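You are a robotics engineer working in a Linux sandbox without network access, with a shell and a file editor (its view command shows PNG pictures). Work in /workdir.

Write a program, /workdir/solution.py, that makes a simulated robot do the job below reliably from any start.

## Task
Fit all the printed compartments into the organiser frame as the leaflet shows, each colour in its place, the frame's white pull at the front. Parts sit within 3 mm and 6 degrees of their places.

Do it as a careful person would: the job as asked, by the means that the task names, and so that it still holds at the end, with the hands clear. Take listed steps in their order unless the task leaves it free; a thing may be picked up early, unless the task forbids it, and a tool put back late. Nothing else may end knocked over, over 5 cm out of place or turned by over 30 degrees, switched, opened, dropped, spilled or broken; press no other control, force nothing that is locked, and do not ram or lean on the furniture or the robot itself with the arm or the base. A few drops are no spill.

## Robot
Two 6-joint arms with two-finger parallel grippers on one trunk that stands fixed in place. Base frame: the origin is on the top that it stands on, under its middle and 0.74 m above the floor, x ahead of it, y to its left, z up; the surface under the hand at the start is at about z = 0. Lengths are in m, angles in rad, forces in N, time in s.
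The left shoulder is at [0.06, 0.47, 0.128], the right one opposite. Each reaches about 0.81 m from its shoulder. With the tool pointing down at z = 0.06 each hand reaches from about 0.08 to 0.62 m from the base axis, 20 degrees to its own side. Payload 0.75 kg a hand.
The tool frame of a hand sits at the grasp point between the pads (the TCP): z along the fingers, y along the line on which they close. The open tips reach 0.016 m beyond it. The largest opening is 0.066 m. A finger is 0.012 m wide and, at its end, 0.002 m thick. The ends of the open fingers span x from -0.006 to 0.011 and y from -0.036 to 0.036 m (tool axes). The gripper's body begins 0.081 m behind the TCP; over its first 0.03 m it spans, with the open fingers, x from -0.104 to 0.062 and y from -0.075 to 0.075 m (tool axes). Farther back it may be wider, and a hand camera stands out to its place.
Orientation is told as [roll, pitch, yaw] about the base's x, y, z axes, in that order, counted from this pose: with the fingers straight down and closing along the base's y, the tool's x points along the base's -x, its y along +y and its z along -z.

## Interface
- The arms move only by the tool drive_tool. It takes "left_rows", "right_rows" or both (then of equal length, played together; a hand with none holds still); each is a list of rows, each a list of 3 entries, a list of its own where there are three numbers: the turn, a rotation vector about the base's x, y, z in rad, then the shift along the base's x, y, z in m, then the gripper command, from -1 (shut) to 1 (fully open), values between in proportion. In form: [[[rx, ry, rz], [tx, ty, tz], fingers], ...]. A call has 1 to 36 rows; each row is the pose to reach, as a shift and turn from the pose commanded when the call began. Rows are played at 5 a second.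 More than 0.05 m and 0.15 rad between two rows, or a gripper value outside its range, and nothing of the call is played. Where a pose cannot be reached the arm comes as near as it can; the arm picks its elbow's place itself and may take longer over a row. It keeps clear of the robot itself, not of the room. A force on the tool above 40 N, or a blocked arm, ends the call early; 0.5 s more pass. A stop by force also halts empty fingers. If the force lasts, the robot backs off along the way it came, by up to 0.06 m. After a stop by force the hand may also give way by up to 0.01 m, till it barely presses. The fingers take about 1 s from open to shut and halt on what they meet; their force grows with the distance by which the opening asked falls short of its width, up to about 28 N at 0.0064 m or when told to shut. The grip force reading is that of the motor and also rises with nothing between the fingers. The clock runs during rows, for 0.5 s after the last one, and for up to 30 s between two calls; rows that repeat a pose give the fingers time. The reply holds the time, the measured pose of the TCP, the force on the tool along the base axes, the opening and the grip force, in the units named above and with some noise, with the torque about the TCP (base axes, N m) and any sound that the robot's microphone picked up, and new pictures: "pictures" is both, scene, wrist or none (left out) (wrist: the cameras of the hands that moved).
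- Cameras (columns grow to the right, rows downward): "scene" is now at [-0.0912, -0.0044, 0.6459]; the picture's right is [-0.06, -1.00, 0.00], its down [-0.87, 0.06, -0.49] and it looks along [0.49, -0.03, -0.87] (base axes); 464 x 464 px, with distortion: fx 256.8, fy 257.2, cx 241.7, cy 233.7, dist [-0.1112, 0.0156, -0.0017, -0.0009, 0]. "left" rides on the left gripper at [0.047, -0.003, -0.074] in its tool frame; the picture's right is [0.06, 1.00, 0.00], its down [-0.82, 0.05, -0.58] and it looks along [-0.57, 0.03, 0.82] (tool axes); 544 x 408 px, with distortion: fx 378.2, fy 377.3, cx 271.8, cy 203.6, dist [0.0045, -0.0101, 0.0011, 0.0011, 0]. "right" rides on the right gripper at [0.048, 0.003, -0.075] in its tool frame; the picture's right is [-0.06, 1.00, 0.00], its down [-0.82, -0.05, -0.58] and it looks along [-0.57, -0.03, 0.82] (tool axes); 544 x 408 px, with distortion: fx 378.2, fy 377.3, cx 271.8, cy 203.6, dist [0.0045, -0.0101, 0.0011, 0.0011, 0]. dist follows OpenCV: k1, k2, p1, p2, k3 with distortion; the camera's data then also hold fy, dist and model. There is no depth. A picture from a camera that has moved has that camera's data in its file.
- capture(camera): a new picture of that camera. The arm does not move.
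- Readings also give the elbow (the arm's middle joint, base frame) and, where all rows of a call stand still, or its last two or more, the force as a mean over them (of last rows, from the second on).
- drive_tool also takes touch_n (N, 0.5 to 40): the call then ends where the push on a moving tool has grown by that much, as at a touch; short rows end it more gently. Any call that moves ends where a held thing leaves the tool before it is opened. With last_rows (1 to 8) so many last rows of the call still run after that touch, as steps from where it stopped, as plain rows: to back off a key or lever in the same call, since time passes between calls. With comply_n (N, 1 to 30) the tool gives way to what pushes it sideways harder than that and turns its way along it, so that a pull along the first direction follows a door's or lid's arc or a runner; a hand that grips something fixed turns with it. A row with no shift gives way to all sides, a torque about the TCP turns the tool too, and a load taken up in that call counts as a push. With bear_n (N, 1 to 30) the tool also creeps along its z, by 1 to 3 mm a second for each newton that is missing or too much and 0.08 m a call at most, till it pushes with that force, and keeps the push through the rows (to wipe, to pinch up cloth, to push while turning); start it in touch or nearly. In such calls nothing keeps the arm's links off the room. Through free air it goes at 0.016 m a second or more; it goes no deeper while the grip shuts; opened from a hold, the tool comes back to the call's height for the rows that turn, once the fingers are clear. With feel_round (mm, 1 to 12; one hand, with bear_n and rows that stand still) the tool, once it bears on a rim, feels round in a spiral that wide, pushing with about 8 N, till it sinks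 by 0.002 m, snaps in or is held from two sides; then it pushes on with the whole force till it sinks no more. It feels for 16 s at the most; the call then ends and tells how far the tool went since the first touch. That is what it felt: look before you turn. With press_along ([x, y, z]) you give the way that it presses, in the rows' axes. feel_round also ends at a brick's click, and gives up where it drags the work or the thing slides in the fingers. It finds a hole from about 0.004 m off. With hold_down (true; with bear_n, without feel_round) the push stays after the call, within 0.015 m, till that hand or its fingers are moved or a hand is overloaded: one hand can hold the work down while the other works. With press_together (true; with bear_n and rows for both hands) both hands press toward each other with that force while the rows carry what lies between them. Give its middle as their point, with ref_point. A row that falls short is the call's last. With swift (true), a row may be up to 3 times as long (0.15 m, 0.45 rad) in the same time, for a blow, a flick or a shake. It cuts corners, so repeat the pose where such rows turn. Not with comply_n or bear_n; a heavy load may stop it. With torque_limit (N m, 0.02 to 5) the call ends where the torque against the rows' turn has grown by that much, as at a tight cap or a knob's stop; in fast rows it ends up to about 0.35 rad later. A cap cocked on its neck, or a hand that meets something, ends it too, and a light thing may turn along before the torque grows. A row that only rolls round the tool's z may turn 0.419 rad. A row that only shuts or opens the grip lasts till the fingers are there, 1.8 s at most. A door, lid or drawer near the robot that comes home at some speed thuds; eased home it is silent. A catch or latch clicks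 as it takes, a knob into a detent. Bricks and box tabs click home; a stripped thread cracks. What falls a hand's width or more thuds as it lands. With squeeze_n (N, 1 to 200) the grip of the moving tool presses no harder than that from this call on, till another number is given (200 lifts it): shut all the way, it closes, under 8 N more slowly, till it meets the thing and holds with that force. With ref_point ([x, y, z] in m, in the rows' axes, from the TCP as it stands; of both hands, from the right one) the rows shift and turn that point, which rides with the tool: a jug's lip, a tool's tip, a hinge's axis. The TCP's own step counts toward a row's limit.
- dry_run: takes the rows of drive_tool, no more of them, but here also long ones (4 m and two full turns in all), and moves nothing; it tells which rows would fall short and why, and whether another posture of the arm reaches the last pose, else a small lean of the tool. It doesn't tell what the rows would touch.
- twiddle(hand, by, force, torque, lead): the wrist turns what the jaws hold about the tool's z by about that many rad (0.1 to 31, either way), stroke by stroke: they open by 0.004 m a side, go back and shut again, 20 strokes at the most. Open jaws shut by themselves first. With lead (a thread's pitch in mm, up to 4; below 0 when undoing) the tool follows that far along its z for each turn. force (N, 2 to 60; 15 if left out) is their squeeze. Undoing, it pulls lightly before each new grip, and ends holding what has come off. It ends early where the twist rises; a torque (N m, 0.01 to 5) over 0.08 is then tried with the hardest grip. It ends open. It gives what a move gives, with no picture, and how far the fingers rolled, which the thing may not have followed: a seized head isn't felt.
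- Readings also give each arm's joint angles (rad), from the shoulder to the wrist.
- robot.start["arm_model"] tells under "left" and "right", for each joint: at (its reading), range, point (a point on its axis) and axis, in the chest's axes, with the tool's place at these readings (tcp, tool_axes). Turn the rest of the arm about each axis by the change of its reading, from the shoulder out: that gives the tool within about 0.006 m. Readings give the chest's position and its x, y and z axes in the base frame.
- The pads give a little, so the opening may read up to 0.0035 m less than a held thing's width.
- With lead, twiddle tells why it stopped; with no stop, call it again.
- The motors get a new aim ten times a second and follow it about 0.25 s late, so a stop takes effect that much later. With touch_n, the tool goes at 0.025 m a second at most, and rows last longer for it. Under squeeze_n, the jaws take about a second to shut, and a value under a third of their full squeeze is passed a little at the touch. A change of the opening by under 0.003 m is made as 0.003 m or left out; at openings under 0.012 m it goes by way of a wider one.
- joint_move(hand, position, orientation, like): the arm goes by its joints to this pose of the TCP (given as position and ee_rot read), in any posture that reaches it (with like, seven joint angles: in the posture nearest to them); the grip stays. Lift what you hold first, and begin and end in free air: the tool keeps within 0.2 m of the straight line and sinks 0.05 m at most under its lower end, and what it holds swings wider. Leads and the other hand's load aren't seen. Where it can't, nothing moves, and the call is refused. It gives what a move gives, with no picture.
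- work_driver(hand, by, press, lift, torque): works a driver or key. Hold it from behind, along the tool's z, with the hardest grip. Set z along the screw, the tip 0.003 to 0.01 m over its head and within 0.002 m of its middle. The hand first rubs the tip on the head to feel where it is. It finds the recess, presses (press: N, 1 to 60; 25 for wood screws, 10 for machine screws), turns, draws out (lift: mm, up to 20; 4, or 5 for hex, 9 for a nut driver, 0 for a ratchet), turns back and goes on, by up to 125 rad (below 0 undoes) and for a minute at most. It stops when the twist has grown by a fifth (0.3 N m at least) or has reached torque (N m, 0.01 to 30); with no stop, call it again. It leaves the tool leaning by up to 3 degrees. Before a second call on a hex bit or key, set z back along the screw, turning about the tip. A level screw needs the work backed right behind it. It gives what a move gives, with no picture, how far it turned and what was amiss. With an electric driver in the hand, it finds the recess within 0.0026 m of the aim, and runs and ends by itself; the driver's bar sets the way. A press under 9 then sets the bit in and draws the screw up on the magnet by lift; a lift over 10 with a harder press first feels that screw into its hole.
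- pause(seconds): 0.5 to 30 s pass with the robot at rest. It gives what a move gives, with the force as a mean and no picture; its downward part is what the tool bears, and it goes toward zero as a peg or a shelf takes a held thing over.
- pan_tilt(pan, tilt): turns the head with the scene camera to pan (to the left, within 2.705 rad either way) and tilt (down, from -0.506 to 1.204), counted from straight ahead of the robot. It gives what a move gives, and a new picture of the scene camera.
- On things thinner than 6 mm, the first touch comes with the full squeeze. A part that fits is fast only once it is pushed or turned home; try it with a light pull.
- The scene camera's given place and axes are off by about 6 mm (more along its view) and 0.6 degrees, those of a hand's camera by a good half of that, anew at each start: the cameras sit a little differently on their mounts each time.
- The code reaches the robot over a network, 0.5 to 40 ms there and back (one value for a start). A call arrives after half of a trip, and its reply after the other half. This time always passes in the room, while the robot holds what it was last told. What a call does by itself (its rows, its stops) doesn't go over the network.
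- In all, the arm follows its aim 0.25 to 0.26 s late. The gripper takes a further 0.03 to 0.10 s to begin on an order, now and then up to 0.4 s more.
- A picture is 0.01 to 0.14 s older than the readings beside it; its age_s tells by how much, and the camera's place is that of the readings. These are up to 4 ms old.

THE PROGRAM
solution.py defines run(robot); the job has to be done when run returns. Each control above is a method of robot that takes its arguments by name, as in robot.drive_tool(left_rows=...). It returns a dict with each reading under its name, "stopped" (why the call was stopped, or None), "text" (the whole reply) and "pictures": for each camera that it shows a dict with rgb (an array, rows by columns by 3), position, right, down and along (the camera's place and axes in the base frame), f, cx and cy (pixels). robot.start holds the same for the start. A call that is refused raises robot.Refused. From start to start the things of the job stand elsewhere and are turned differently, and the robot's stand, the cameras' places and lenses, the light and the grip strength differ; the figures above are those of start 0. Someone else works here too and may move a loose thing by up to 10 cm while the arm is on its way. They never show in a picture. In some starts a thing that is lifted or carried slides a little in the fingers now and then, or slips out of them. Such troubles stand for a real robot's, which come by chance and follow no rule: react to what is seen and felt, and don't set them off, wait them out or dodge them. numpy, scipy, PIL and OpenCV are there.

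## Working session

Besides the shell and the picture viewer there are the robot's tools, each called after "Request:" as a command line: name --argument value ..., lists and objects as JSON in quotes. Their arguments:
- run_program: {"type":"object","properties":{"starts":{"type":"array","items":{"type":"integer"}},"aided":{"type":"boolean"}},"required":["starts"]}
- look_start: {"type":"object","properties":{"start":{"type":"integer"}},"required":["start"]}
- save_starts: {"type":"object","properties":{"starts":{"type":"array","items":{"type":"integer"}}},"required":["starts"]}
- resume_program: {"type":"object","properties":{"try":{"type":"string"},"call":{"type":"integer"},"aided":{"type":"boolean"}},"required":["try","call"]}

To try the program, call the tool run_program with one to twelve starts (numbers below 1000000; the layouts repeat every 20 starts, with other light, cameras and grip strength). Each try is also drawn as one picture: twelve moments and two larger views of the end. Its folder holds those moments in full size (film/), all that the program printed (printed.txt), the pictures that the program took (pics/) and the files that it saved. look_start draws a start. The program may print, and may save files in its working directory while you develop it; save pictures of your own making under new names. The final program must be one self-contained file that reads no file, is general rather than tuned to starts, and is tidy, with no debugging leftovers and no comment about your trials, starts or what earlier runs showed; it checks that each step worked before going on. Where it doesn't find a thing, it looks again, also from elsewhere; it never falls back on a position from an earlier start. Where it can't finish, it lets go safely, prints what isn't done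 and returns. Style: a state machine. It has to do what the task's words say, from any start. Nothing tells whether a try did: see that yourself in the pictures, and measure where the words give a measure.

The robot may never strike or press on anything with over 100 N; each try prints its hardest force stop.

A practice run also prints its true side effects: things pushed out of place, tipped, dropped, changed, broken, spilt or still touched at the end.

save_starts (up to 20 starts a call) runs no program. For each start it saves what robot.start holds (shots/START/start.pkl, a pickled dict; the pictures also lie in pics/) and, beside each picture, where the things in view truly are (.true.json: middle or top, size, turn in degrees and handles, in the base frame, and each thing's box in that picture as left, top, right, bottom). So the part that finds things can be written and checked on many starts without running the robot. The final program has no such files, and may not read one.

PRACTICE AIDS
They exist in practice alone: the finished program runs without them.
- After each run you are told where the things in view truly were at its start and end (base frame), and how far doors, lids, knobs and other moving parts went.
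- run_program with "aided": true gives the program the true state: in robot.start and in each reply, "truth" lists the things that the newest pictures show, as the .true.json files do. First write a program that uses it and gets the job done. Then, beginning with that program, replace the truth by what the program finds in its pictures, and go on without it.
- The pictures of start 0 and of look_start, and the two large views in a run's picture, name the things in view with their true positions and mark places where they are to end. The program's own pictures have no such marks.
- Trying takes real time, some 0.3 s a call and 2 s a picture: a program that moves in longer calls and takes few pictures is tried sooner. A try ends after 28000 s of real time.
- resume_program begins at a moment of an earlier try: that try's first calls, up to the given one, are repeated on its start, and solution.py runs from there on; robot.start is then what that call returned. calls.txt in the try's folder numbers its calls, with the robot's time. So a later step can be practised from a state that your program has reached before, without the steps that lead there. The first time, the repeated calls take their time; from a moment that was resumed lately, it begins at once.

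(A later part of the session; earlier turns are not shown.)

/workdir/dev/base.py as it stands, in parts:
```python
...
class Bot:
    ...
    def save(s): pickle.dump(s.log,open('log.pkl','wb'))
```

Request:
run_program --starts '[0]' --aided true

```text
start 0: the program ran to its end; ended at 33 s after 16 calls; force stops 0; side effects: none; picture: runs/004_start0/film.png
truly, at the start (base frame, m): organiser frame middle [0.376, -0.045, 0.014], turned -90.0 degrees; corner compartment middle [0.412, 0.293, 0.028], turned 2.0 degrees; long compartment middle [0.438, -0.354, 0.028], turned -91.0 degrees; square compartment middle [0.229, -0.265, 0.028], turned -83.0 degrees; double compartment middle [0.447, 0.174, 0.028], turned 142.0 degrees; double compartment middle [0.338, -0.284, 0.028], turned -28.0 degrees; double compartment middle [0.237, 0.164, 0.028], turned 2.0 degrees; square compartment middle [0.321, 0.147, 0.028], turned -94.0 degrees; square compartment middle [0.228, -0.355, 0.028], turned -96.0 degrees; corner compartment middle [0.331, -0.414, 0.028], turned -91.0 degrees; square compartment middle [0.232, 0.32, 0.028], turned 28.0 degrees; square compartment middle [0.31, 0.257, 0.028], turned -78.0 degrees; parts board middle [0.333, -0.352, 0.005], turned -91.0 degrees; parts board middle [0.34, 0.228, 0.005], turned -88.0 degrees; leaflet middle [0.625, -0.065, 0.133], turned -90.0 degrees
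truly, at the end (base frame, m): organiser frame middle [0.376, -0.045, 0.014], turned -90.0 degrees; corner compartment middle [0.412, 0.293, 0.028], turned 2.0 degrees; long compartment middle [0.438, -0.354, 0.028], turned -91.0 degrees; square compartment middle [0.229, -0.265, 0.028], turned -83.0 degrees; double compartment middle [0.447, 0.174, 0.028], turned 142.0 degrees; double compartment middle [0.338, -0.284, 0.028], turned -28.0 degrees; double compartment middle [0.237, 0.164, 0.028], turned 2.0 degrees; square compartment middle [0.321, 0.147, 0.028], turned -94.0 degrees; square compartment middle [0.228, -0.355, 0.028], turned -96.0 degrees; corner compartment middle [0.331, -0.414, 0.028], turned -91.0 degrees; square compartment middle [0.232, 0.32, 0.028], turned 28.0 degrees; square compartment middle [0.31, 0.257, 0.028], turned -78.0 degrees; parts board middle [0.333, -0.352, 0.005], turned -91.0 degrees; parts board middle [0.34, 0.228, 0.005], turned -88.0 degrees; leaflet middle [0.625, -0.065, 0.133], turned -90.0 degrees
['stopped', 'text', 'time', 'left_position', 'left_ee_rot', 'left_contact_force', 'left_wrist_torque', 'left_width', 'left_grasp_force', 'left_joint angles', 'left_elbow', 'right_position', 'right_ee_rot', 'right_contact_force', 'right_wrist_torque', 'right_width', 'right_grasp_force', 'right_joint angles', 'right_elbow', 'chest position', 'chest axes', 'head pan, tilt', 'truth', 'pictures'])
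leaf right t 8.9 err [-1.4 -1.6 -2.8] [-0.57  0.05  0.24] F [-5.9, -10.3, -3.0] w 0.066 None
time: 8.9
left_position: [0.3021, 0.2999, 0.2548]
left_ee_rot: [-0.004, 0.004, 0.004]
left_contact_force: [6.4, -5.7, 2.3]
left_mean force: [5.95, -4.73, 2.21]
left_wrist_torque: [-0.03, -0.17, 0.03]
left_width: 0.066
left_grasp_force: 0.0
left_joint angles: [0.609, -0.206, 0.0, 1.709, 0.005, 1.641, 0.611]
left_elbow: [0.0571, 0.4719, 0.434]
right_position: [0.3986, -0.0666, 0.1972]
right_ee_rot: [-0.012, -0.599, 0.011]
right_contact_force: [-5.9, -10.3, -3.0]
right_mean force: [-6.06, -10.52, -3.5]
right_wrist_torque: [0.01, 0.12, -0.02]
right_width: 0.066
right_grasp_force: 0.0
right_joint angles: [1.061, 0.372, 0.0, 1.278, -0.552, 1.232, 1.173]
right_elbow: [0.1398, -0.3259, 0.386]
right joints allow a turn about the tool's z of: [1.745, -4.189]
chest position: [-0.0, -0.0001, 0.128]
chest axes: [[1.0, 0.0, 0.0], [0.0, 1.0, 0.0], [0.0, 0.0, 1.0]]
head pan, tilt: [0.0, 0.951]
leaf right t 10.8 err [  1.1   1.  -10.5] [-0.9   0.57 -0.21] F [9.6, 10.3, 1.9] w 0.066 None
leaf right t 12.7 err [ -1.4 -32.   -4.4] [-0.24 -0.12  0.24] F [-4.7, -8.6, -1.5] w 0.066 None
frame right t 15.0 err [  1.6 -32.9 -13.2] [-0.87  0.18 -0.36] F [17.5, 17.3, 2.8] w 0.066 None
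frame right t 16.5 err [ -3.4 -35.  -10. ] [-1.32  0.68  0.29] F [8.3, 11.6, -1.2] w 0.066 None
frame right t 18.3 err [ -2.1 -36.5  -2.4] [-0.69  0.4  -0.28] F [7.8, 11.1, -2.9] w 0.066 None
 right t 19.8 err [ -1.6 -36.   -8.5] [-1.03  0.58 -0.28] F [-0.6, 0.4, -6.5] w 0.066 None
corner right t 22.7 err [ -1.8 -31.9   2. ] [ 0.4   0.4  -0.23] F [7.4, 0.9, 1.2] w 0.066 None
sq right t 25.1 err [ -1.5 -35.5   2.4] [ 0.17 -0.23 -0.29] F [-1.8, -3.0, 0.2] w 0.066 None
sq right t 26.2 err [  0.1 -33.1   6.3] [ 0.51 -0.46 -0.28] F [1.1, 1.0, 4.9] w 0.066 None
sq right t 28.9 err [ -0.3 -33.3   4.6] [ 0.11 -0.52  0.  ] F [2.9, 3.6, 2.9] w 0.0 None
sq right t 31.3 err [ -0.5 -33.6   4.3] [ 0.11 -0.52  0.  ] F [2.6, 2.6, 1.8] w 0.023 None
 right t 33.4 err [ -2.  -33.8  -0.7] [ 0.   -0.29  0.11] F [-6.0, -2.7, -5.1] w 0.066 None
```

```bash
cd /workdir; ls -R runs/004_start0; cat runs/004_start0/calls.txt; python3 -c "
import pickle
L=pickle.load(open('runs/004_start0/log.pkl','rb'))
print(L[5]['rep']['text']); print(L[5]['rep'].keys()); print(L[6]['rep']['truth'])
import cv2,numpy as np
ims=[l['rep']['pictures']['right']['rgb'] for l in L if 'right' in l['rep']['pictures']]
print(len(ims))
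cv2.imwrite('dev/a.png',np.hstack([cv2.resize(i[::-1,::-1],None,fx=1.5,fy=1.5,interpolation=cv2.INTER_CUBIC) for i in ims[:2]])[...,::-1])
cv2.imwrite('dev/b.png',np.vstack([np.hstack(ims[2:5]),np.hstack(ims[5:8]),np.hstack(ims[8:11])])[...,::-1])
"
```

```text
runs/004_start0:
calls.txt
film
film.png
log.pkl
pics
printed.txt
solution.py

runs/004_start0/film:
00_0s.png
01_6s.png
02_6s.png
03_11s.png
04_11s.png
05_17s.png
06_17s.png
07_23s.png
08_23s.png
09_29s.png
10_29s.png
11_33s.png

runs/004_start0/pics:
000_left.json
000_left.png
000_right.json
000_right.png
000_scene.json
000_scene.png
003_scene.json
003_scene.png
004_right.json
004_right.png
005_right.json
005_right.png
007_right.json
007_right.png
008_right.json
008_right.png
009_right.json
009_right.png
011_right.json
011_right.png
013_right.json
013_right.png
015_right.json
015_right.png
016_right.json
016_right.png
017_right.json
017_right.png
019_right.json
019_right.png
1 3.2 s drive_tool
2 4.7 s drive_tool
3 5.8 s pan_tilt
4 8.9 s drive_tool
5 10.8 s drive_tool
6 12.7 s drive_tool
7 15.0 s drive_tool
8 16.5 s drive_tool
9 18.3 s drive_tool
10 19.8 s drive_tool
11 22.7 s drive_tool
12 25.1 s drive_tool
13 26.2 s drive_tool
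14 28.9 s drive_tool
15 31.3 s drive_tool
16 33.4 s drive_tool
time: 12.7
left_position: [0.3017, 0.3, 0.2548]
left_ee_rot: [-0.005, 0.005, 0.002]
left_contact_force: [5.9, -6.2, 4.3]
left_wrist_torque: [0.2, 0.12, 0.01]
left_width: 0.066
left_grasp_force: 0.1
left_joint angles: [0.607, -0.208, 0.0, 1.709, 0.007, 1.641, 0.611]
left_elbow: [0.0571, 0.4719, 0.434]
right_position: [0.4786, -0.002, 0.1956]
right_ee_rot: [-0.005, -0.602, 0.007]
right_contact_force: [-4.7, -8.6, -1.5]
right_wrist_torque: [0.18, -0.18, 0.1]
right_width: 0.066
right_grasp_force: 0.0
right_joint angles: [0.993, 0.942, 0.0, 0.274, -0.496, 1.567, 0.897]
right_elbow: [0.2119, -0.2369, 0.256]
right hand out of reach, approached as far as the arm can: row 6 (row 6: the arm is stretched; short by 0.006 m and 0.0 rad)
right joints allow a turn about the tool's z of: [2.094, -3.84]
chest position: [-0.0, -0.0001, 0.128]
chest axes: [[1.0, 0.0, 0.0], [0.0, 1.0, 0.0], [0.0, 0.0, 1.0]]
head pan, tilt: [0.0, 0.951]
dict_keys(['stopped', 'text', 'time', 'left_position', 'left_ee_rot', 'left_contact_force', 'left_wrist_torque', 'left_width', 'left_grasp_force', 'left_joint angles', 'left_elbow', 'right_position', 'right_ee_rot', 'right_contact_force', 'right_wrist_torque', 'right_width', 'right_grasp_force', 'right_joint angles', 'right_elbow', 'right hand out of reach, approached as far as the arm can', "right joints allow a turn about the tool's z of", 'chest position', 'chest axes', 'head pan, tilt', 'truth', 'pictures'])
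[{'name': 'organiser frame', 'centre': [0.376, -0.045, 0.014], 'size': [0.236, 0.203, 0.028], 'yaw': -90.0, 'tilt': 0, 'foot_top_z': [0.0, 0.028]}, {'name': 'corner compartment', 'centre': [0.412, 0.293, 0.028], 'size': [0.089, 0.089, 0.038], 'yaw': 2.0, 'tilt': 0, 'foot_top_z': [0.009, 0.047]}, {'name': 'long compartment', 'centre': [0.438, -0.354, 0.028], 'size': [0.134, 0.044, 0.038], 'yaw': -91.0, 'tilt': 0, 'foot_top_z': [0.009, 0.047]}, {'name': 'square compartment', 'centre': [0.229, -0.265, 0.028], 'size': [0.044, 0.044, 0.038], 'yaw': -83.0, 'tilt': 0, 'foot_top_z': [0.009, 0.047]}, {'name': 'double compartment', 'centre': [0.447, 0.174, 0.028], 'size': [0.044, 0.089, 0.038], 'yaw': 142.0, 'tilt': 0, 'foot_top_z': [0.009, 0.047]}, {'name': 'double compartment', 'centre': [0.338, -0.284, 0.028], 'size': [0.089, 0.044, 0.038], 'yaw': -28.0, 'tilt': 0, 'foot_top_z': [0.009, 0.047]}, {'name': 'double compartment', 'centre': [0.237, 0.164, 0.028], 'size': [0.044, 0.089, 0.038], 'yaw': 2.0, 'tilt': 0, 'foot_top_z': [0.009, 0.047]}, {'name': 'square compartment', 'centre': [0.321, 0.147, 0.028], 'size': [0.044, 0.044, 0.038], 'yaw': -94.0, 'tilt': 0, 'foot_top_z': [0.009, 0.047]}, {'name': 'square compartment', 'centre': [0.228, -0.355, 0.028], 'size': [0.044, 0.044, 0.038], 'yaw': -96.0, 'tilt': 0, 'foot_top_z': [0.009, 0.047]}, {'name': 'corner compartment', 'centre': [0.331, -0.414, 0.028], 'size': [0.089, 0.089, 0.038], 'yaw': -91.0, 'tilt': 0, 'foot_top_z': [0.009, 0.047]}, {'name': 'square compartment', 'centre': [0.232, 0.32, 0.028], 'size': [0.044, 0.044, 0.038], 'yaw': 28.0, 'tilt': 0, 'foot_top_z': [0.009, 0.047]}, {'name': 'square compartment', 'centre': [0.31, 0.257, 0.028], 'size': [0.044, 0.044, 0.038], 'yaw': -78.0, 'tilt': 0, 'foot_top_z': [0.009, 0.047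]}, {'name': 'leaflet', 'centre': [0.625, -0.065, 0.133], 'size': [0.42, 0.193, 0.265], 'yaw': -90.0, 'tilt': 0, 'foot_top_z': [0.0, 0.265]}, {'name': 'parts board', 'centre': [0.34, 0.228, 0.005], 'size': [0.26, 0.3, 0.009], 'yaw': -88.0, 'tilt': 0, 'foot_top_z': [0.0, 0.009]}, {'name': 'parts board', 'centre': [0.333, -0.352, 0.005], 'size': [0.26, 0.3, 0.009], 'yaw': -91.0, 'tilt': 0, 'foot_top_z': [0.0, 0.009]}]
11
```

View /workdir/dev/a.png

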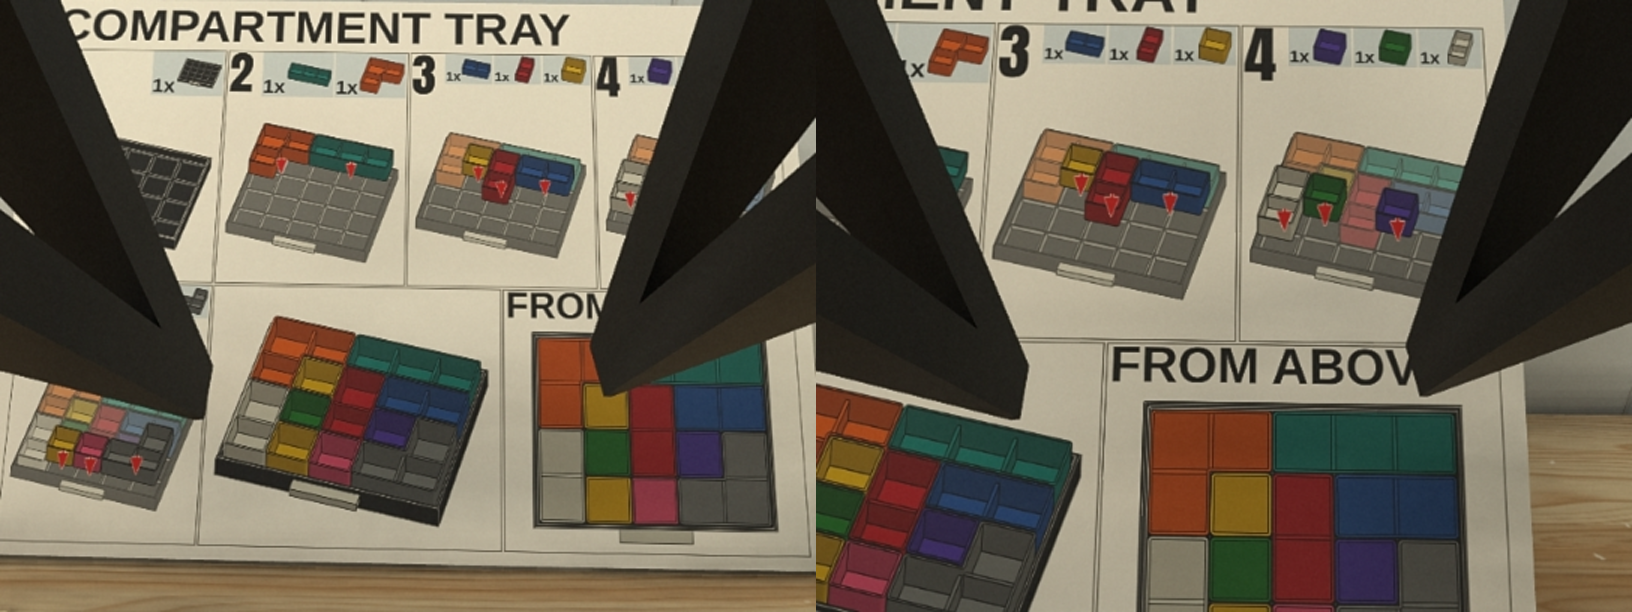

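View /workdir/dev/b.png

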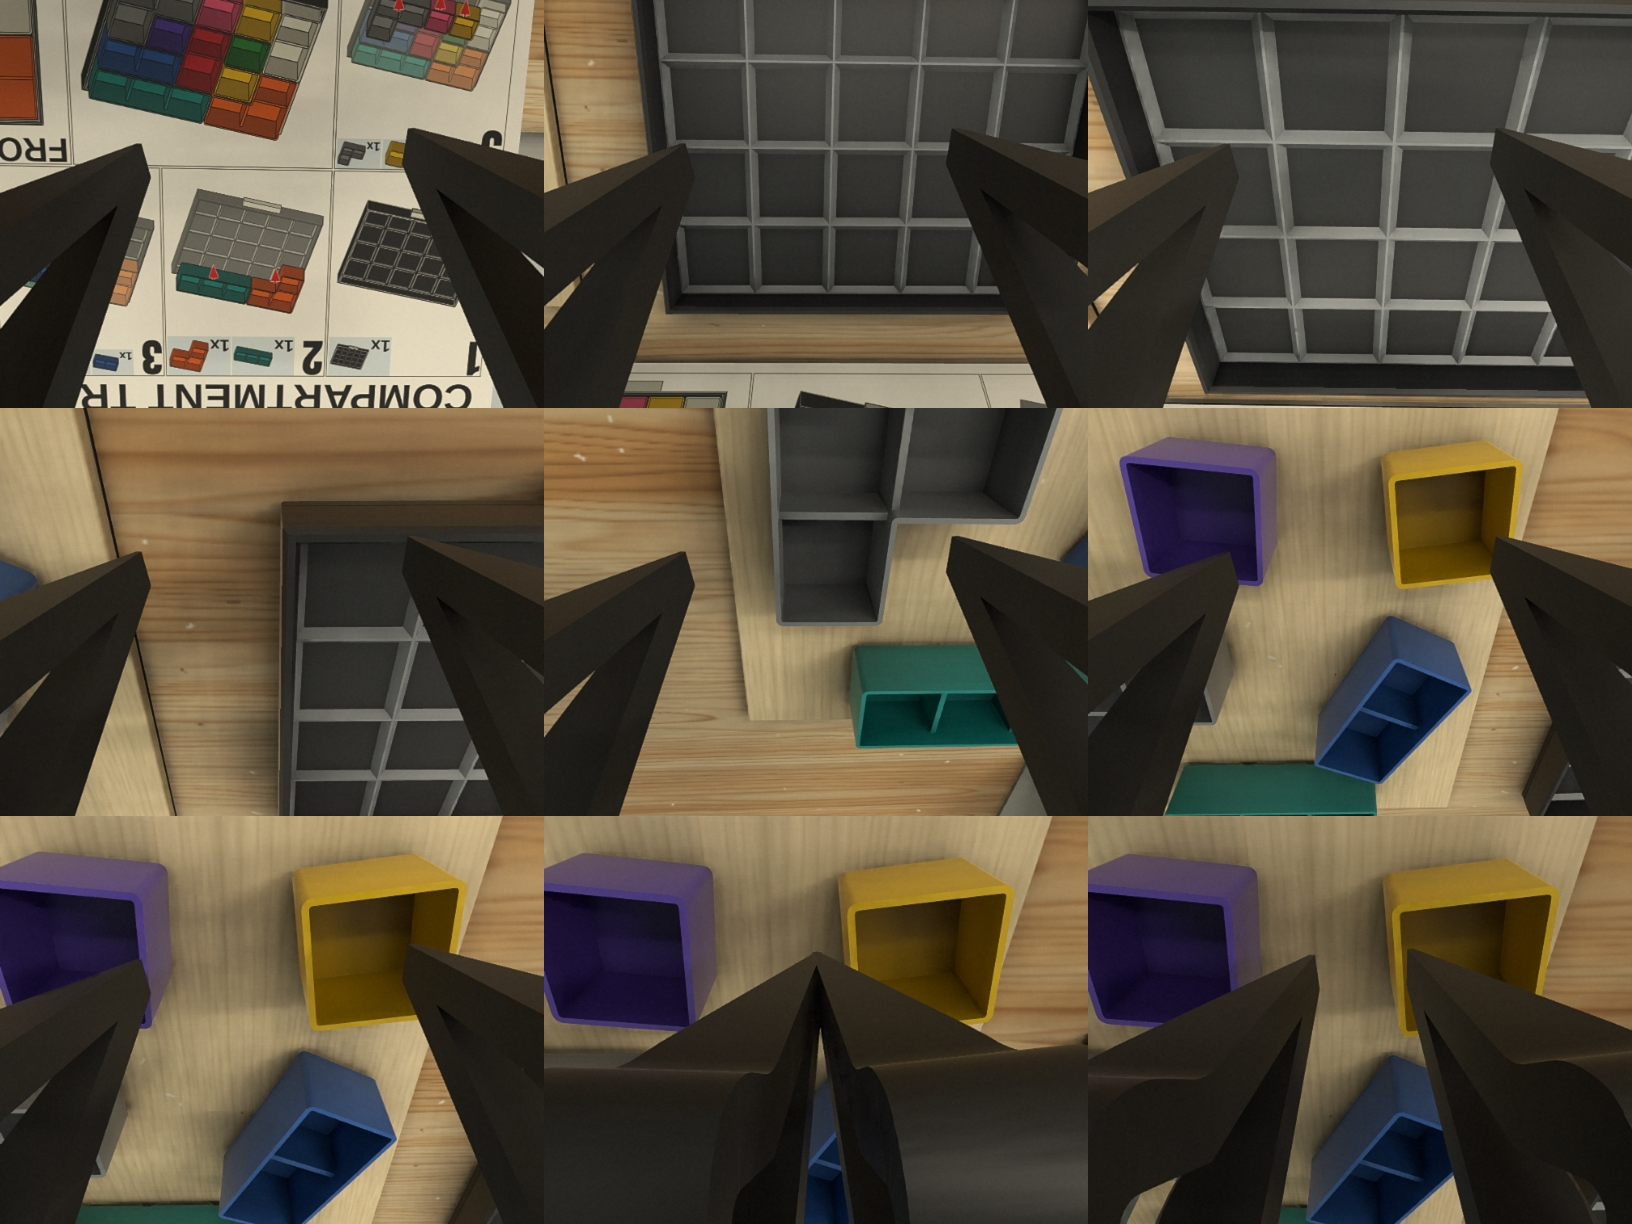

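View /workdir/runs/003_start2/pics/000_scene.png

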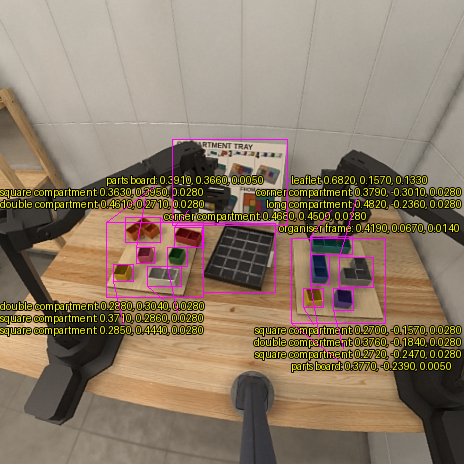

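```bash
cd /workdir; cat > dev/kin0.py <<'E'
import pickle,numpy as np
from scipy.spatial.transform import Rotation as Rot
from scipy.optimize import least_squares
R0=np.diag([-1.,1,-1])
def ee(r): return Rot.from_euler('xyz',r).as_matrix()@R0
rz=lambda a:Rot.from_rotvec([0,0,a]).as_matrix()
ry=lambda a:Rot.from_rotvec([0,a,0]).as_matrix()
rx=lambda a:Rot.from_rotvec([a,0,0]).as_matrix()
D=[]
for s in range(20):
    d=pickle.load(open(f'shots/{s}/start.pkl','rb'))
    for h in('left','right'):
        m=d['arm_model'][h]
        P=np.array(m['point'])
        if s<4: print(h,np.linalg.norm(P[3]-P[1]),np.linalg.norm(P[5]-P[3]),np.linalg.norm(m['tcp']-P[5]),P[1],d['chest position'],m['at'])
        D.append((h,m['at'],np.array(m['tcp'])+[0,0,.128],np.array(m['tool_axes']).T))
def fk(h,q,x):
    s=1 if h=='right' else -1
    q1,q2,_,q4,q5,q6,q7=q
    R=rz(s*q1)@ry(q2); p=np.array([.06,-s*.47,.128])+R@[x[0],0,x[1]]
    R=R@ry(q4+x[4]); p=p+R@[x[2],0,0]
    R=R@rx(s*q5)@ry(q6+x[5])@rx(s*q7)
    p=p+R@[x[3],0,0]
    return p,R@np.array([[0,0,1],[0,1,0],[-1,0,0.]])
def res(x):
    o=[]
    for h,q,p,R in D:
        a,B=fk(h,q,x); o+=list(a-p)+list(.2*Rot.from_matrix(B@R.T).as_rotvec())
    return np.array(o)
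r=least_squares(res,[.06,.3,.3,.2,-1.57,0]);print(r.x,np.abs(r.fun).max())
E
python3 dev/kin0.py
```

```text
left 0.3058836543524351 0.29995472991769945 0.19973790326325144 [0.06 0.47 0.  ] [-0.0, -0.0001, 0.128] [1.1226, 0.75939, 0.0, 0.4496, 0.0007, 1.95233, 1.11736]
right 0.3059203327665554 0.3000512956145999 0.19971935309328437 [ 0.06 -0.47  0.  ] [-0.0, -0.0001, 0.128] [0.54297, -0.04835, 0.0, 1.57272, -0.0014, 1.63118, 0.54559]
left 0.3058966001772494 0.3000688254384317 0.19973577546348575 [0.06 0.47 0.  ] [0.0002, 0.0002, 0.128] [0.91019, 0.3351, 0.0, 0.98751, 0.00017, 1.83748, 0.9046]
right 0.3058871687403707 0.3000491626383916 0.19972546157162835 [ 0.06 -0.47  0.  ] [0.0002, 0.0002, 0.128] [0.90775, 0.2892, 0.0, 1.2343, 0.00087, 1.63415, 0.90356]
left 0.3058875120040045 0.2999085360572453 0.19972105547487976 [0.06 0.47 0.  ] [0.0, 0.0001, 0.128] [0.74351, 0.25412, 0.0, 1.28125, -0.00052, 1.62106, 0.7381]
right 0.3059012585786466 0.30000884986946635 0.19972375922758914 [ 0.06 -0.47  0.  ] [0.0, 0.0001, 0.128] [0.89518, 0.22009, 0.0, 1.25, -0.0007, 1.68704, 0.88907]
left 0.30588661297938485 0.29994262784739356 0.1997310691905493 [0.06 0.47 0.  ] [-0.0002, 0.0001, 0.128] [0.96744, 0.61907, 0.0, 0.70302, 0.00035, 1.83783, 0.96325]
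right 0.305914138280662 0.30001153311164563 0.19971865210840975 [ 0.06 -0.47  0.  ] [-0.0002, 0.0001, 0.128] [0.64211, -0.15062, 0.0, 1.49679, 0.00262, 1.80921, 0.63931]
[ 5.95598467e-02  2.99965338e-01  2.99940503e-01  1.99667381e-01
 -1.57079278e+00 -5.36139455e-04] 0.0001859354605335935
```

```bash
cd /workdir; cat >> dev/base.py <<'E'
def ry(a): return Rot.from_rotvec([0,a,0]).as_matrix()
def rx(a): return Rot.from_rotvec([a,0,0]).as_matrix()
TOOL=np.array([[0,0,1],[0,1,0],[-1,0,0.]])
def fk(h,q):
    s=1 if h=='right' else -1
    R=rz(s*q[0])@ry(q[1]); p=np.array([.06,-s*.47,.128])+R@[.05955,0,.3]
    R=R@ry(q[2]-np.pi/2); p=p+R@[.3,0,0]
    R=R@rx(s*q[3])@ry(q[4])@rx(s*q[5])
    return p+R@[.1997,0,0],R@TOOL
def ik(h,p,R):
    s=1 if h=='right' else -1
    w=p-.1997*R[:,2]-[.06,-s*.47,.128]
    a=np.arctan2(w[1],w[0]); r=np.hypot(w[0],w[1]); d=np.hypot(r,w[2])
    L=np.hypot(.05955,.3); b=np.arctan2(.05955,.3)
    if d>L+.3: return None
    q2=np.arctan2(r,w[2])-np.arccos((L*L+d*d-.09)/(2*L*d))-b
    q3=np.pi-np.arccos((L*L+.09-d*d)/(.6*L))+b
    M=(rz(a)@ry(q2+q3-np.pi/2)).T@R@TOOL.T
    q5=np.arccos(np.clip(M[0,0],-1,1)); q4=np.arctan2(M[1,0],-M[2,0]); q6=np.arctan2(M[0,1],M[0,2])
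    return np.array([s*a,q2,q3,s*q4,q5,s*q6])
def q6(rep,h): return np.delete(np.array(rep[h+'_joint angles']),2)
E
cat dev/base.py > solution.py; cat >> solution.py <<'E'
def run(robot):
    b=Bot(robot)
    def go(h,p,R=R0,**k):
        r=b.go(h,p,R,**k)
        qc=ik(h,np.array(p,float),R); qr=ik(h,np.array(r[h+'_position']),ee(r[h+'_ee_rot']))
        print('     qc',np.round(qc,3),'qr-qc',np.round((qr-qc)*1000,1),'enc',np.round((q6(r,h)-qc)*1000,1))
    t=time.time()
    b.go('left',[0.3,0.3,0.25],R0)
    go('right',[0.35,-0.08,0.15])
    for z in [.14,.13,.12,.11,.112,.114,.116,.118,.12,.124,.128,.132,.14,.138,.136,.134,.13,.126,.122,.118,.11]:
        go('right',[0.35,-0.08,z],tag='z%.3f'%z)
    for d in [1,2,3,4,6,8,10,9,8,7,6,5,4,2,0]:
        go('right',[0.35+d*.00078,-0.08-d*.00062,.11],tag='t%d'%d)
    for d in [1,2,3,4,6,8,10,9,8,7,6,5,4,2,0]:
        go('right',[0.35+d*.00062,-0.08+d*.00078,.11],tag='r%d'%d)
    for d in [.5,1,1.5,2,3,2.5,2,1.5,1,0]:
        go('right',[0.35,-0.08,.11],rz(np.radians(d))@R0,tag='yaw%.1f'%d)
    for i in range(3):
        r=robot.pause(seconds=5); print(r['right_position'],r['right_ee_rot'])
    print(time.time()-t)
    b.save()
E
```

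```text
(no output)
```

Request:
run_program --starts '[0]' --aided true

```text
start 0: the program ran to its end; ended at 91 s after 66 calls; force stops 0; side effects: none; picture: runs/005_start0/film.png
truly, at the start (base frame, m): organiser frame middle [0.376, -0.045, 0.014], turned -90.0 degrees; corner compartment middle [0.412, 0.293, 0.028], turned 2.0 degrees; long compartment middle [0.438, -0.354, 0.028], turned -91.0 degrees; square compartment middle [0.229, -0.265, 0.028], turned -83.0 degrees; double compartment middle [0.447, 0.174, 0.028], turned 142.0 degrees; double compartment middle [0.338, -0.284, 0.028], turned -28.0 degrees; double compartment middle [0.237, 0.164, 0.028], turned 2.0 degrees; square compartment middle [0.321, 0.147, 0.028], turned -94.0 degrees; square compartment middle [0.228, -0.355, 0.028], turned -96.0 degrees; corner compartment middle [0.331, -0.414, 0.028], turned -91.0 degrees; square compartment middle [0.232, 0.32, 0.028], turned 28.0 degrees; square compartment middle [0.31, 0.257, 0.028], turned -78.0 degrees; parts board middle [0.333, -0.352, 0.005], turned -91.0 degrees; parts board middle [0.34, 0.228, 0.005], turned -88.0 degrees; leaflet middle [0.625, -0.065, 0.133], turned -90.0 degrees
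truly, at the end (base frame, m): organiser frame middle [0.376, -0.045, 0.014], turned -90.0 degrees; corner compartment middle [0.412, 0.293, 0.028], turned 2.0 degrees; long compartment middle [0.438, -0.354, 0.028], turned -91.0 degrees; square compartment middle [0.229, -0.265, 0.028], turned -83.0 degrees; double compartment middle [0.447, 0.174, 0.028], turned 142.0 degrees; double compartment middle [0.338, -0.284, 0.028], turned -28.0 degrees; double compartment middle [0.237, 0.164, 0.028], turned 2.0 degrees; square compartment middle [0.321, 0.147, 0.028], turned -94.0 degrees; square compartment middle [0.228, -0.355, 0.028], turned -96.0 degrees; corner compartment middle [0.331, -0.414, 0.028], turned -91.0 degrees; square compartment middle [0.232, 0.32, 0.028], turned 28.0 degrees; square compartment middle [0.31, 0.257, 0.028], turned -78.0 degrees; parts board middle [0.34, 0.228, 0.005], turned -88.0 degrees; leaflet middle [0.625, -0.065, 0.133], turned -90.0 degrees; parts board middle [0.333, -0.352, 0.005], turned -91.0 degrees
.32  0.4  -0.11] F [10.6, 15.2, -0.2] w 0.066 None
     qc [0.931 0.48  1.281 0.    1.38  0.931] qr-qc [ 3.1 23.5  0.7 -8.1 -1.5  6.7] enc [ 2.6 23.7 -0.  -7.  -1.2  3.6]
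yaw0.5 right t 64.1 err [ -0.5  -0.3 -11.1] [-1.09  0.39 -0.21] F [10.2, 13.6, 0.7] w 0.066 None
     qc [0.931 0.48  1.281 0.    1.38  0.923] qr-qc [ 2.8 20.4  4.1 -5.9 -5.1  7.7] enc [ 2.6 20.7  4.  -5.  -5.2  6.3]
yaw1.0 right t 65.3 err [  0.   -0.5 -11.2] [-1.09  0.39 -0.37] F [3.0, 4.0, -3.3] w 0.066 None
     qc [0.931 0.48  1.281 0.    1.38  0.914] qr-qc [ 1.8 20.9  3.6 -6.  -5.1  9.4] enc [ 2.6 20.7  4.  -5.  -3.2  9. ]
yaw1.5 right t 66.4 err [ -0.1  -0.5 -10.9] [-1.1   0.37 -0.06] F [3.7, 4.0, -2.7] w 0.066 None
     qc [0.931 0.48  1.281 0.    1.38  0.905] qr-qc [ 2.1 20.4  3.4 -6.3 -4.5  4.5] enc [ 2.6 20.7  4.  -5.  -3.2  3.8]
yaw2.0 right t 67.5 err [ -0.1  -0.5 -10.7] [-1.1   0.37 -0.39] F [3.8, 3.7, -3.2] w 0.066 None
     qc [0.931 0.48  1.281 0.    1.38  0.897] qr-qc [ 2.1 20.2  3.  -6.3 -3.9 10.2] enc [ 2.6 18.7  4.  -5.  -3.2  9.5]
yaw3.0 right t 68.6 err [ -0.2  -0.2 -10.8] [-0.99  0.35 -0.13] F [10.3, 14.8, 0.8] w 0.066 None
     qc [0.931 0.48  1.281 0.    1.38  0.879] qr-qc [ 2.3 19.7  4.1 -5.5 -6.3  5.7] enc [ 2.6 18.7  4.  -5.  -5.2  3.9]
yaw2.5 right t 69.8 err [ -0.2  -0.3 -10.5] [-1.05  0.35  0.08] F [6.1, 8.5, -1.7] w 0.066 None
     qc [0.931 0.48  1.281 0.    1.38  0.888] qr-qc [ 2.4 19.8  3.  -6.  -4.4  2.2] enc [ 2.6 18.7  5.  -5.  -5.2  0.2]
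yaw2.0 right t 70.9 err [ -0.3  -0.4 -10.3] [-0.99  0.36  0.3 ] F [7.4, 8.6, -1.7] w 0.066 None
     qc [0.931 0.48  1.281 0.    1.38  0.897] qr-qc [ 2.1 18.6  4.3 -5.3 -5.3 -1.9] enc [ 2.6 18.7  5.  -5.  -5.2 -2.5]
yaw1.5 right t 72.0 err [ -0.3  -0.5 -10.2] [-0.99  0.37  0.28] F [8.1, 11.0, -0.1] w 0.066 None
     qc [0.931 0.48  1.281 0.    1.38  0.905] qr-qc [ 2.  18.3  4.5 -5.1 -5.1 -1.9] enc [ 2.6 16.7  5.  -5.  -5.2 -3.2]
yaw1.0 right t 73.1 err [ -0.4  -0.6 -10.2] [-0.98  0.38  0.32] F [8.6, 11.5, -0.2] w 0.066 None
     qc [0.931 0.48  1.281 0.    1.38  0.914] qr-qc [ 1.9 17.8  5.3 -5.  -5.4 -2.6] enc [ 2.6 16.7  7.  -5.  -5.2 -3. ]
yaw0.0 right t 74.2 err [ -0.4  -0.7 -10. ] [-0.97  0.28  0.23] F [4.8, 5.5, -1.9] w 0.066 None
     qc [0.931 0.48  1.281 0.    1.38  0.931] qr-qc [ 2.3 16.5  6.7 -6.3 -6.6 -0.4] enc [ 2.6 16.7  7.  -5.  -5.2  0.6]
[0.3494, -0.0808, 0.1007] [-0.016, 0.005, 0.004]
[0.3492, -0.0809, 0.1016] [-0.016, 0.005, 0.004]
[0.349, -0.0808, 0.1023] [-0.014, 0.003, 0.003]
115.46282410621643
```

```bash
cd /workdir; paste - - < <(tail -n +2 runs/005_start0/printed.txt) | sed 's/right t [0-9.]* //; s/w 0.066[0-9]* None//; s/qc \[[^]]*\] qr/qr/; s/enc.*//; s/  */ /g'
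```

```text
 err [-0.2 -2.1 -2. ] [-0.52 0. -0.11] F [-7.9, -11.1, -2.6] 	 qr-qc [-0. -0.8 8.1 -5.4 -0. 2.3] 
z0.140 err [ 1.1 -0.5 2.3] [ 0.11 -0.52 -0.11] F [2.1, 2.1, 3.8] 	 qr-qc [ 0.1 -5.2 0.8 -6.1 -2.6 2.6] 
z0.130 err [ 0. -0.5 3. ] [ 0.11 -0.52 -0.11] F [1.6, 1.0, 5.1] 	 qr-qc [ 1.9 -8.2 3.3 -6.1 -2.1 4.7] 
z0.120 err [-0.2 -0.6 2.9] [ 0.11 -0.52 -0.11] F [1.3, 1.4, 5.0] 	 qr-qc [ 2.1 -9.1 5.1 -6.1 -3. 5.1] 
z0.110 err [-0.2 -0.8 2.8] [ 0.11 -0.52 -0.11] F [2.4, 2.0, 5.0] 	 qr-qc [ 1.8 -9.7 6.5 -6.2 -3.8 5. ] 
z0.112 err [-0.2 -0.9 0.5] [ 0.11 -0.52 -0.11] F [1.2, 0.3, 2.9] 	 qr-qc [ 1.7 -8.4 12.2 -6.2 -10.7 4.9] 
z0.114 err [-0.6 -1.3 -1.5] [-0.11 -0.4 -0.11] F [-2.4, -5.2, -1.0] 	 qr-qc [ 2.2 -5.9 14.9 -6.9 -11.5 5.5] 
z0.116 err [-1.3 -2.1 -3.5] [-0.4 -0.17 -0.12] F [-3.9, -5.6, -2.7] 	 qr-qc [ 2.3 -3.8 18.2 -6.7 -10.5 5.5] 
z0.118 err [-1.6 -2.5 -5.4] [-0.52 -0.11 -0.12] F [-4.5, -4.6, -3.4] 	 qr-qc [ 2.4 -2.9 23. -7.1 -14.1 5.7] 
z0.120 err [-1.6 -2.6 -5.5] [-0.63 0. -0.11] F [-6.1, -7.8, -4.3] 	 qr-qc [ 2.1 -1.2 20.6 -6.6 -10.6 5.3] 
z0.124 err [-1.7 -2.7 -6.9] [-0.74 0.12 -0.11] F [-4.8, -7.5, -3.7] 	 qr-qc [ 2. 1. 21.8 -6.2 -11.1 5. ] 
z0.128 err [-1.2 -1.7 -6.4] [-0.74 0.12 -0.11] F [-5.4, -8.5, -4.1] 	 qr-qc [ 2.4 4.4 14.3 -6.2 -7.1 5.3] 
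z0.132 err [-0.9 -1.8 -7.4] [-0.8 0.12 -0.11] F [-6.1, -7.6, -4.3] 	 qr-qc [ 2. 5.7 15.7 -6.8 -8.9 5. ] 
z0.140 err [-0.6 -1.3 -8.1] [-0.92 0.17 -0.11] F [-4.5, -6.0, -4.7] 	 qr-qc [ 2.3 9.3 12.1 -7.1 -6.7 5.1] 
z0.138 err [-0.5 -1.3 -5.9] [-0.92 0.17 -0.11] F [-0.8, -1.2, -1.8] 	 qr-qc [ 2.1 8.6 5.8 -7.1 0.2 4.9] 
z0.136 err [-0.3 -1. -3.8] [-0.8 0.12 -0.11] F [-1.5, -1.9, 0.7] 	 qr-qc [ 2. 7.4 0.7 -6.7 4.3 4.8] 
z0.134 err [ 0.4 0.2 -2.1] [-0.52 -0.11 -0.06] F [4.9, 5.6, 3.2] 	 qr-qc [ 2.4 7.1 -4.5 -7. 3.5 4.3] 
z0.130 err [ 0.2 -0.1 -1.8] [-0.4 -0.17 -0.06] F [4.2, 5.6, 4.5] 	 qr-qc [ 2.2 3.9 -0.4 -6.6 0.3 4.1] 
z0.126 err [ 0. -0.3 -0.9] [-0.4 -0.17 -0.06] F [3.9, 6.4, 4.3] 	 qr-qc [ 2.3 2.5 -1. -6.6 2.4 4.3] 
z0.122 err [-0.1 -0.4 -0.5] [-0.29 -0.29 -0.12] F [3.5, 5.5, 3.3] 	 qr-qc [ 2.5 -0.3 2.3 -7.1 -0.9 5.7] 
z0.118 err [0.6 0.3 2.1] [-0. -0.52 -0.11] F [2.6, 2.5, 4.1] 	 qr-qc [ 2.4 -3. -2.1 -7.3 -0.2 5.6] 
z0.110 err [ 0.2 -0.1 1.5] [-0. -0.52 -0.11] F [0.1, 0.2, 3.3] 	 qr-qc [ 2.5 -4.8 2.8 -7.4 -3.4 5.9] 
t1 err [-0.8 0.1 0.7] [-0.11 -0.4 -0.11] F [2.3, 3.6, 4.0] 	 qr-qc [ 4.2 -3.7 3.7 -7. -2.6 7.6] 
t2 err [-1.6 0.7 0.5] [-0.11 -0.4 -0.11] F [-3.0, -1.8, 1.7] 	 qr-qc [ 6.3 -3.4 4. -7. -3.1 9.6] 
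t3 err [-1.9 1. 0.4] [-0.23 -0.4 -0.23] F [0.5, 0.0, 3.6] 	 qr-qc [ 7.7 -2.4 2.6 -8.2 -1.1 13.2] 
t4 err [-1.8 0.9 0. ] [-0.23 -0.4 -0.12] F [1.5, 0.9, 2.7] 	 qr-qc [ 7.4 -2.1 3.5 -8.2 -2.3 11. ] 
t6 err [-1.9 0.6 -0.2] [-0.23 -0.4 -0.12] F [2.3, 3.4, 4.1] 	 qr-qc [ 7.1 -2.9 5.5 -8.2 -3.6 10.7] 
t8 err [-1.4 0.4 -0.3] [-0.23 -0.4 -0.23] F [-1.1, -2.1, 0.7] 	 qr-qc [ 6.1 -2.7 5.4 -8.2 -3.8 11.7] 
t10 err [-1. 0. -0.5] [-0.23 -0.4 -0.23] F [0.9, 2.1, 2.6] 	 qr-qc [ 4.9 -2.6 6.1 -8.1 -4.5 10.5] 
t9 err [-0.2 -0.7 -0.7] [-0.29 -0.29 -0.23] F [1.8, 2.4, 2.7] 	 qr-qc [ 2.3 -1.4 4.7 -7.1 -2.3 7.7] 
t8 err [ 0.5 -1.4 -0.9] [-0.29 -0.29 -0.23] F [0.9, 1.9, 3.5] 	 qr-qc [ 0.3 -1.8 6. -7.1 -3.3 5.7] 
t7 err [ 0.6 -1.5 -1.2] [-0.29 -0.29 -0.23] F [3.0, 3.9, 2.6] 	 qr-qc [ 0. -1.2 6.1 -7.1 -3.9 5.4] 
t6 err [ 0.5 -1.5 -1.2] [-0.29 -0.29 -0.12] F [0.8, -0.3, 1.1] 	 qr-qc [ 0.2 -1.6 6.7 -7.1 -4.2 3.6] 
t5 err [ 0.1 -1.5 -1.4] [-0.29 -0.29 -0.12] F [-0.6, -0.5, 0.8] 	 qr-qc [ 0.8 -2.4 8.7 -7.1 -5.3 4.3] 
t4 err [-0. -1.3 -1.6] [-0.29 -0.29 -0.12] F [0.8, -0.9, 0.6] 	 qr-qc [ 1.3 -2. 8.7 -7.1 -5.7 4.7] 
t2 err [ 0.4 -1.7 -1.8] [-0.29 -0.29 -0.12] F [1.8, 1.6, 1.8] 	 qr-qc [ 0.1 -1.8 9.2 -7.1 -6.3 3.5] 
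t0 err [-0.2 -1.5 -1.9] [-0.29 -0.29 -0.12] F [0.7, 0.2, 2.9] 	 qr-qc [ 1.4 -2.7 10.9 -7.1 -7.1 4.8] 
r1 err [-0.8 -2.2 -2. ] [-0.29 -0.29 -0.12] F [-4.8, -7.0, -1.2] 	 qr-qc [ 1.6 -5.9 16.6 -7.1 -9.6 5. ] 
r2 err [-1.2 -2.8 -2.4] [-0.4 -0.29 -0.12] F [-8.1, -11.7, -2.0] 	 qr-qc [ 2. -7.1 19.9 -8.3 -10.1 5.7] 
r3 err [-1. -2.3 -2.5] [-0.4 -0.29 -0.12] F [-8.4, -11.9, -2.7] 	 qr-qc [ 2.1 -5.3 17.2 -8.3 -9.3 5.7] 
r4 err [-1. -2.3 -2.9] [-0.29 -0.29 -0.12] F [-8.1, -11.7, -2.8] 	 qr-qc [ 1.6 -6.2 20.1 -7.1 -12.9 5. ] 
r6 err [-1.4 -2.3 -2.3] [-0.29 -0.29 -0.12] F [-8.1, -12.6, -3.9] 	 qr-qc [ 2.4 -7.5 20.3 -7.1 -11.7 5.7] 
r8 err [-1.3 -2.3 -3.1] [-0.29 -0.29 -0.12] F [-8.8, -12.0, -2.2] 	 qr-qc [ 2.1 -6.9 22. -7.1 -14.1 5.4] 
r10 err [-1.3 -2.2 -2.6] [-0.4 -0.29 -0.06] F [-8.4, -12.3, -2.5] 	 qr-qc [ 2.8 -5.8 18.6 -8.3 -10.1 5.2] 
r9 err [-0.7 -1.4 -2.6] [-0.4 -0.29 -0.06] F [-0.3, -1.7, 0.2] 	 qr-qc [ 2.7 -2.1 12.3 -8.3 -7.6 5.2] 
r8 err [-0.1 -0.6 -2.7] [-0.4 -0.23 -0.06] F [0.1, -1.4, 0.1] 	 qr-qc [ 2.3 2.2 5.6 -7.5 -4.5 4.6] 
r7 err [ 0.5 0. -2.8] [-0.4 -0.23 -0.06] F [5.5, 6.5, 2.1] 	 qr-qc [ 2.3 5.4 0.4 -7.5 -2.6 4.6] 
r6 err [-0.2 -0.9 -5.6] [-0.8 0. -0.11] F [6.9, 10.1, 1.9] 	 qr-qc [ 2.7 9.1 3.9 -8.4 -1.7 6.2] 
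r5 err [-0.1 -0.7 -7.3] [-0.92 0.12 -0.11] F [7.8, 11.0, 1.6] 	 qr-qc [ 2.5 13.2 2.9 -8. -2. 6. ] 
r4 err [-0.1 -0.6 -8.7] [-1.09 0.23 -0.11] F [9.1, 11.7, 0.9] 	 qr-qc [ 2.7 17.1 1.1 -8.2 -0.5 6.2] 
r2 err [ -0.1 -0.8 -12. ] [-1.32 0.4 -0.11] F [11.0, 14.7, 1.2] 	 qr-qc [ 2.6 22.8 3. -8.2 -3.1 6.1] 
r0 err [ -0.2 -0.4 -11.6] [-1.32 0.4 -0.11] F [10.6, 15.2, -0.2] 	 qr-qc [ 3.1 23.5 0.7 -8.1 -1.5 6.7] 
yaw0.5 err [ -0.5 -0.3 -11.1] [-1.09 0.39 -0.21] F [10.2, 13.6, 0.7] 	 qr-qc [ 2.8 20.4 4.1 -5.9 -5.1 7.7] 
yaw1.0 err [ 0. -0.5 -11.2] [-1.09 0.39 -0.37] F [3.0, 4.0, -3.3] 	 qr-qc [ 1.8 20.9 3.6 -6. -5.1 9.4] 
yaw1.5 err [ -0.1 -0.5 -10.9] [-1.1 0.37 -0.06] F [3.7, 4.0, -2.7] 	 qr-qc [ 2.1 20.4 3.4 -6.3 -4.5 4.5] 
yaw2.0 err [ -0.1 -0.5 -10.7] [-1.1 0.37 -0.39] F [3.8, 3.7, -3.2] 	 qr-qc [ 2.1 20.2 3. -6.3 -3.9 10.2] 
yaw3.0 err [ -0.2 -0.2 -10.8] [-0.99 0.35 -0.13] F [10.3, 14.8, 0.8] 	 qr-qc [ 2.3 19.7 4.1 -5.5 -6.3 5.7] 
yaw2.5 err [ -0.2 -0.3 -10.5] [-1.05 0.35 0.08] F [6.1, 8.5, -1.7] 	 qr-qc [ 2.4 19.8 3. -6. -4.4 2.2] 
yaw2.0 err [ -0.3 -0.4 -10.3] [-0.99 0.36 0.3 ] F [7.4, 8.6, -1.7] 	 qr-qc [ 2.1 18.6 4.3 -5.3 -5.3 -1.9] 
yaw1.5 err [ -0.3 -0.5 -10.2] [-0.99 0.37 0.28] F [8.1, 11.0, -0.1] 	 qr-qc [ 2. 18.3 4.5 -5.1 -5.1 -1.9] 
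yaw1.0 err [ -0.4 -0.6 -10.2] [-0.98 0.38 0.32] F [8.6, 11.5, -0.2] 	 qr-qc [ 1.9 17.8 5.3 -5. -5.4 -2.6] 
yaw0.0 err [ -0.4 -0.7 -10. ] [-0.97 0.28 0.23] F [4.8, 5.5, -1.9] 	 qr-qc [ 2.3 16.5 6.7 -6.3 -6.6 -0.4] 
[0.3494, -0.0808, 0.1007] [-0.016, 0.005, 0.004]	[0.3492, -0.0809, 0.1016] [-0.016, 0.005, 0.004]
[0.349, -0.0808, 0.1023] [-0.014, 0.003, 0.003]	115.46282410621643
```

```bash
cd /workdir; python3 -c "
import cv2,numpy as np
P='runs/004_start0/pics/'
def z(f,x0,y0,w,h,s,g=1): 
    im=cv2.imread(P+f)[y0:y0+h,x0:x0+w]; im=(255*(im/255.)**g).astype('u1')
    return cv2.resize(im,None,fx=s,fy=s,interpolation=cv2.INTER_CUBIC)
cv2.imwrite('dev/a.png',np.vstack([np.hstack([z('016_right.png',280,25,200,200,4,.7),z('011_right.png',265,80,200,200,4,.6)]),np.hstack([z('013_right.png',215,30,200,200,4,.6),z('016_right.png',200,208,200,200,4,.6)])]))
"
```

```text
(no output)
```

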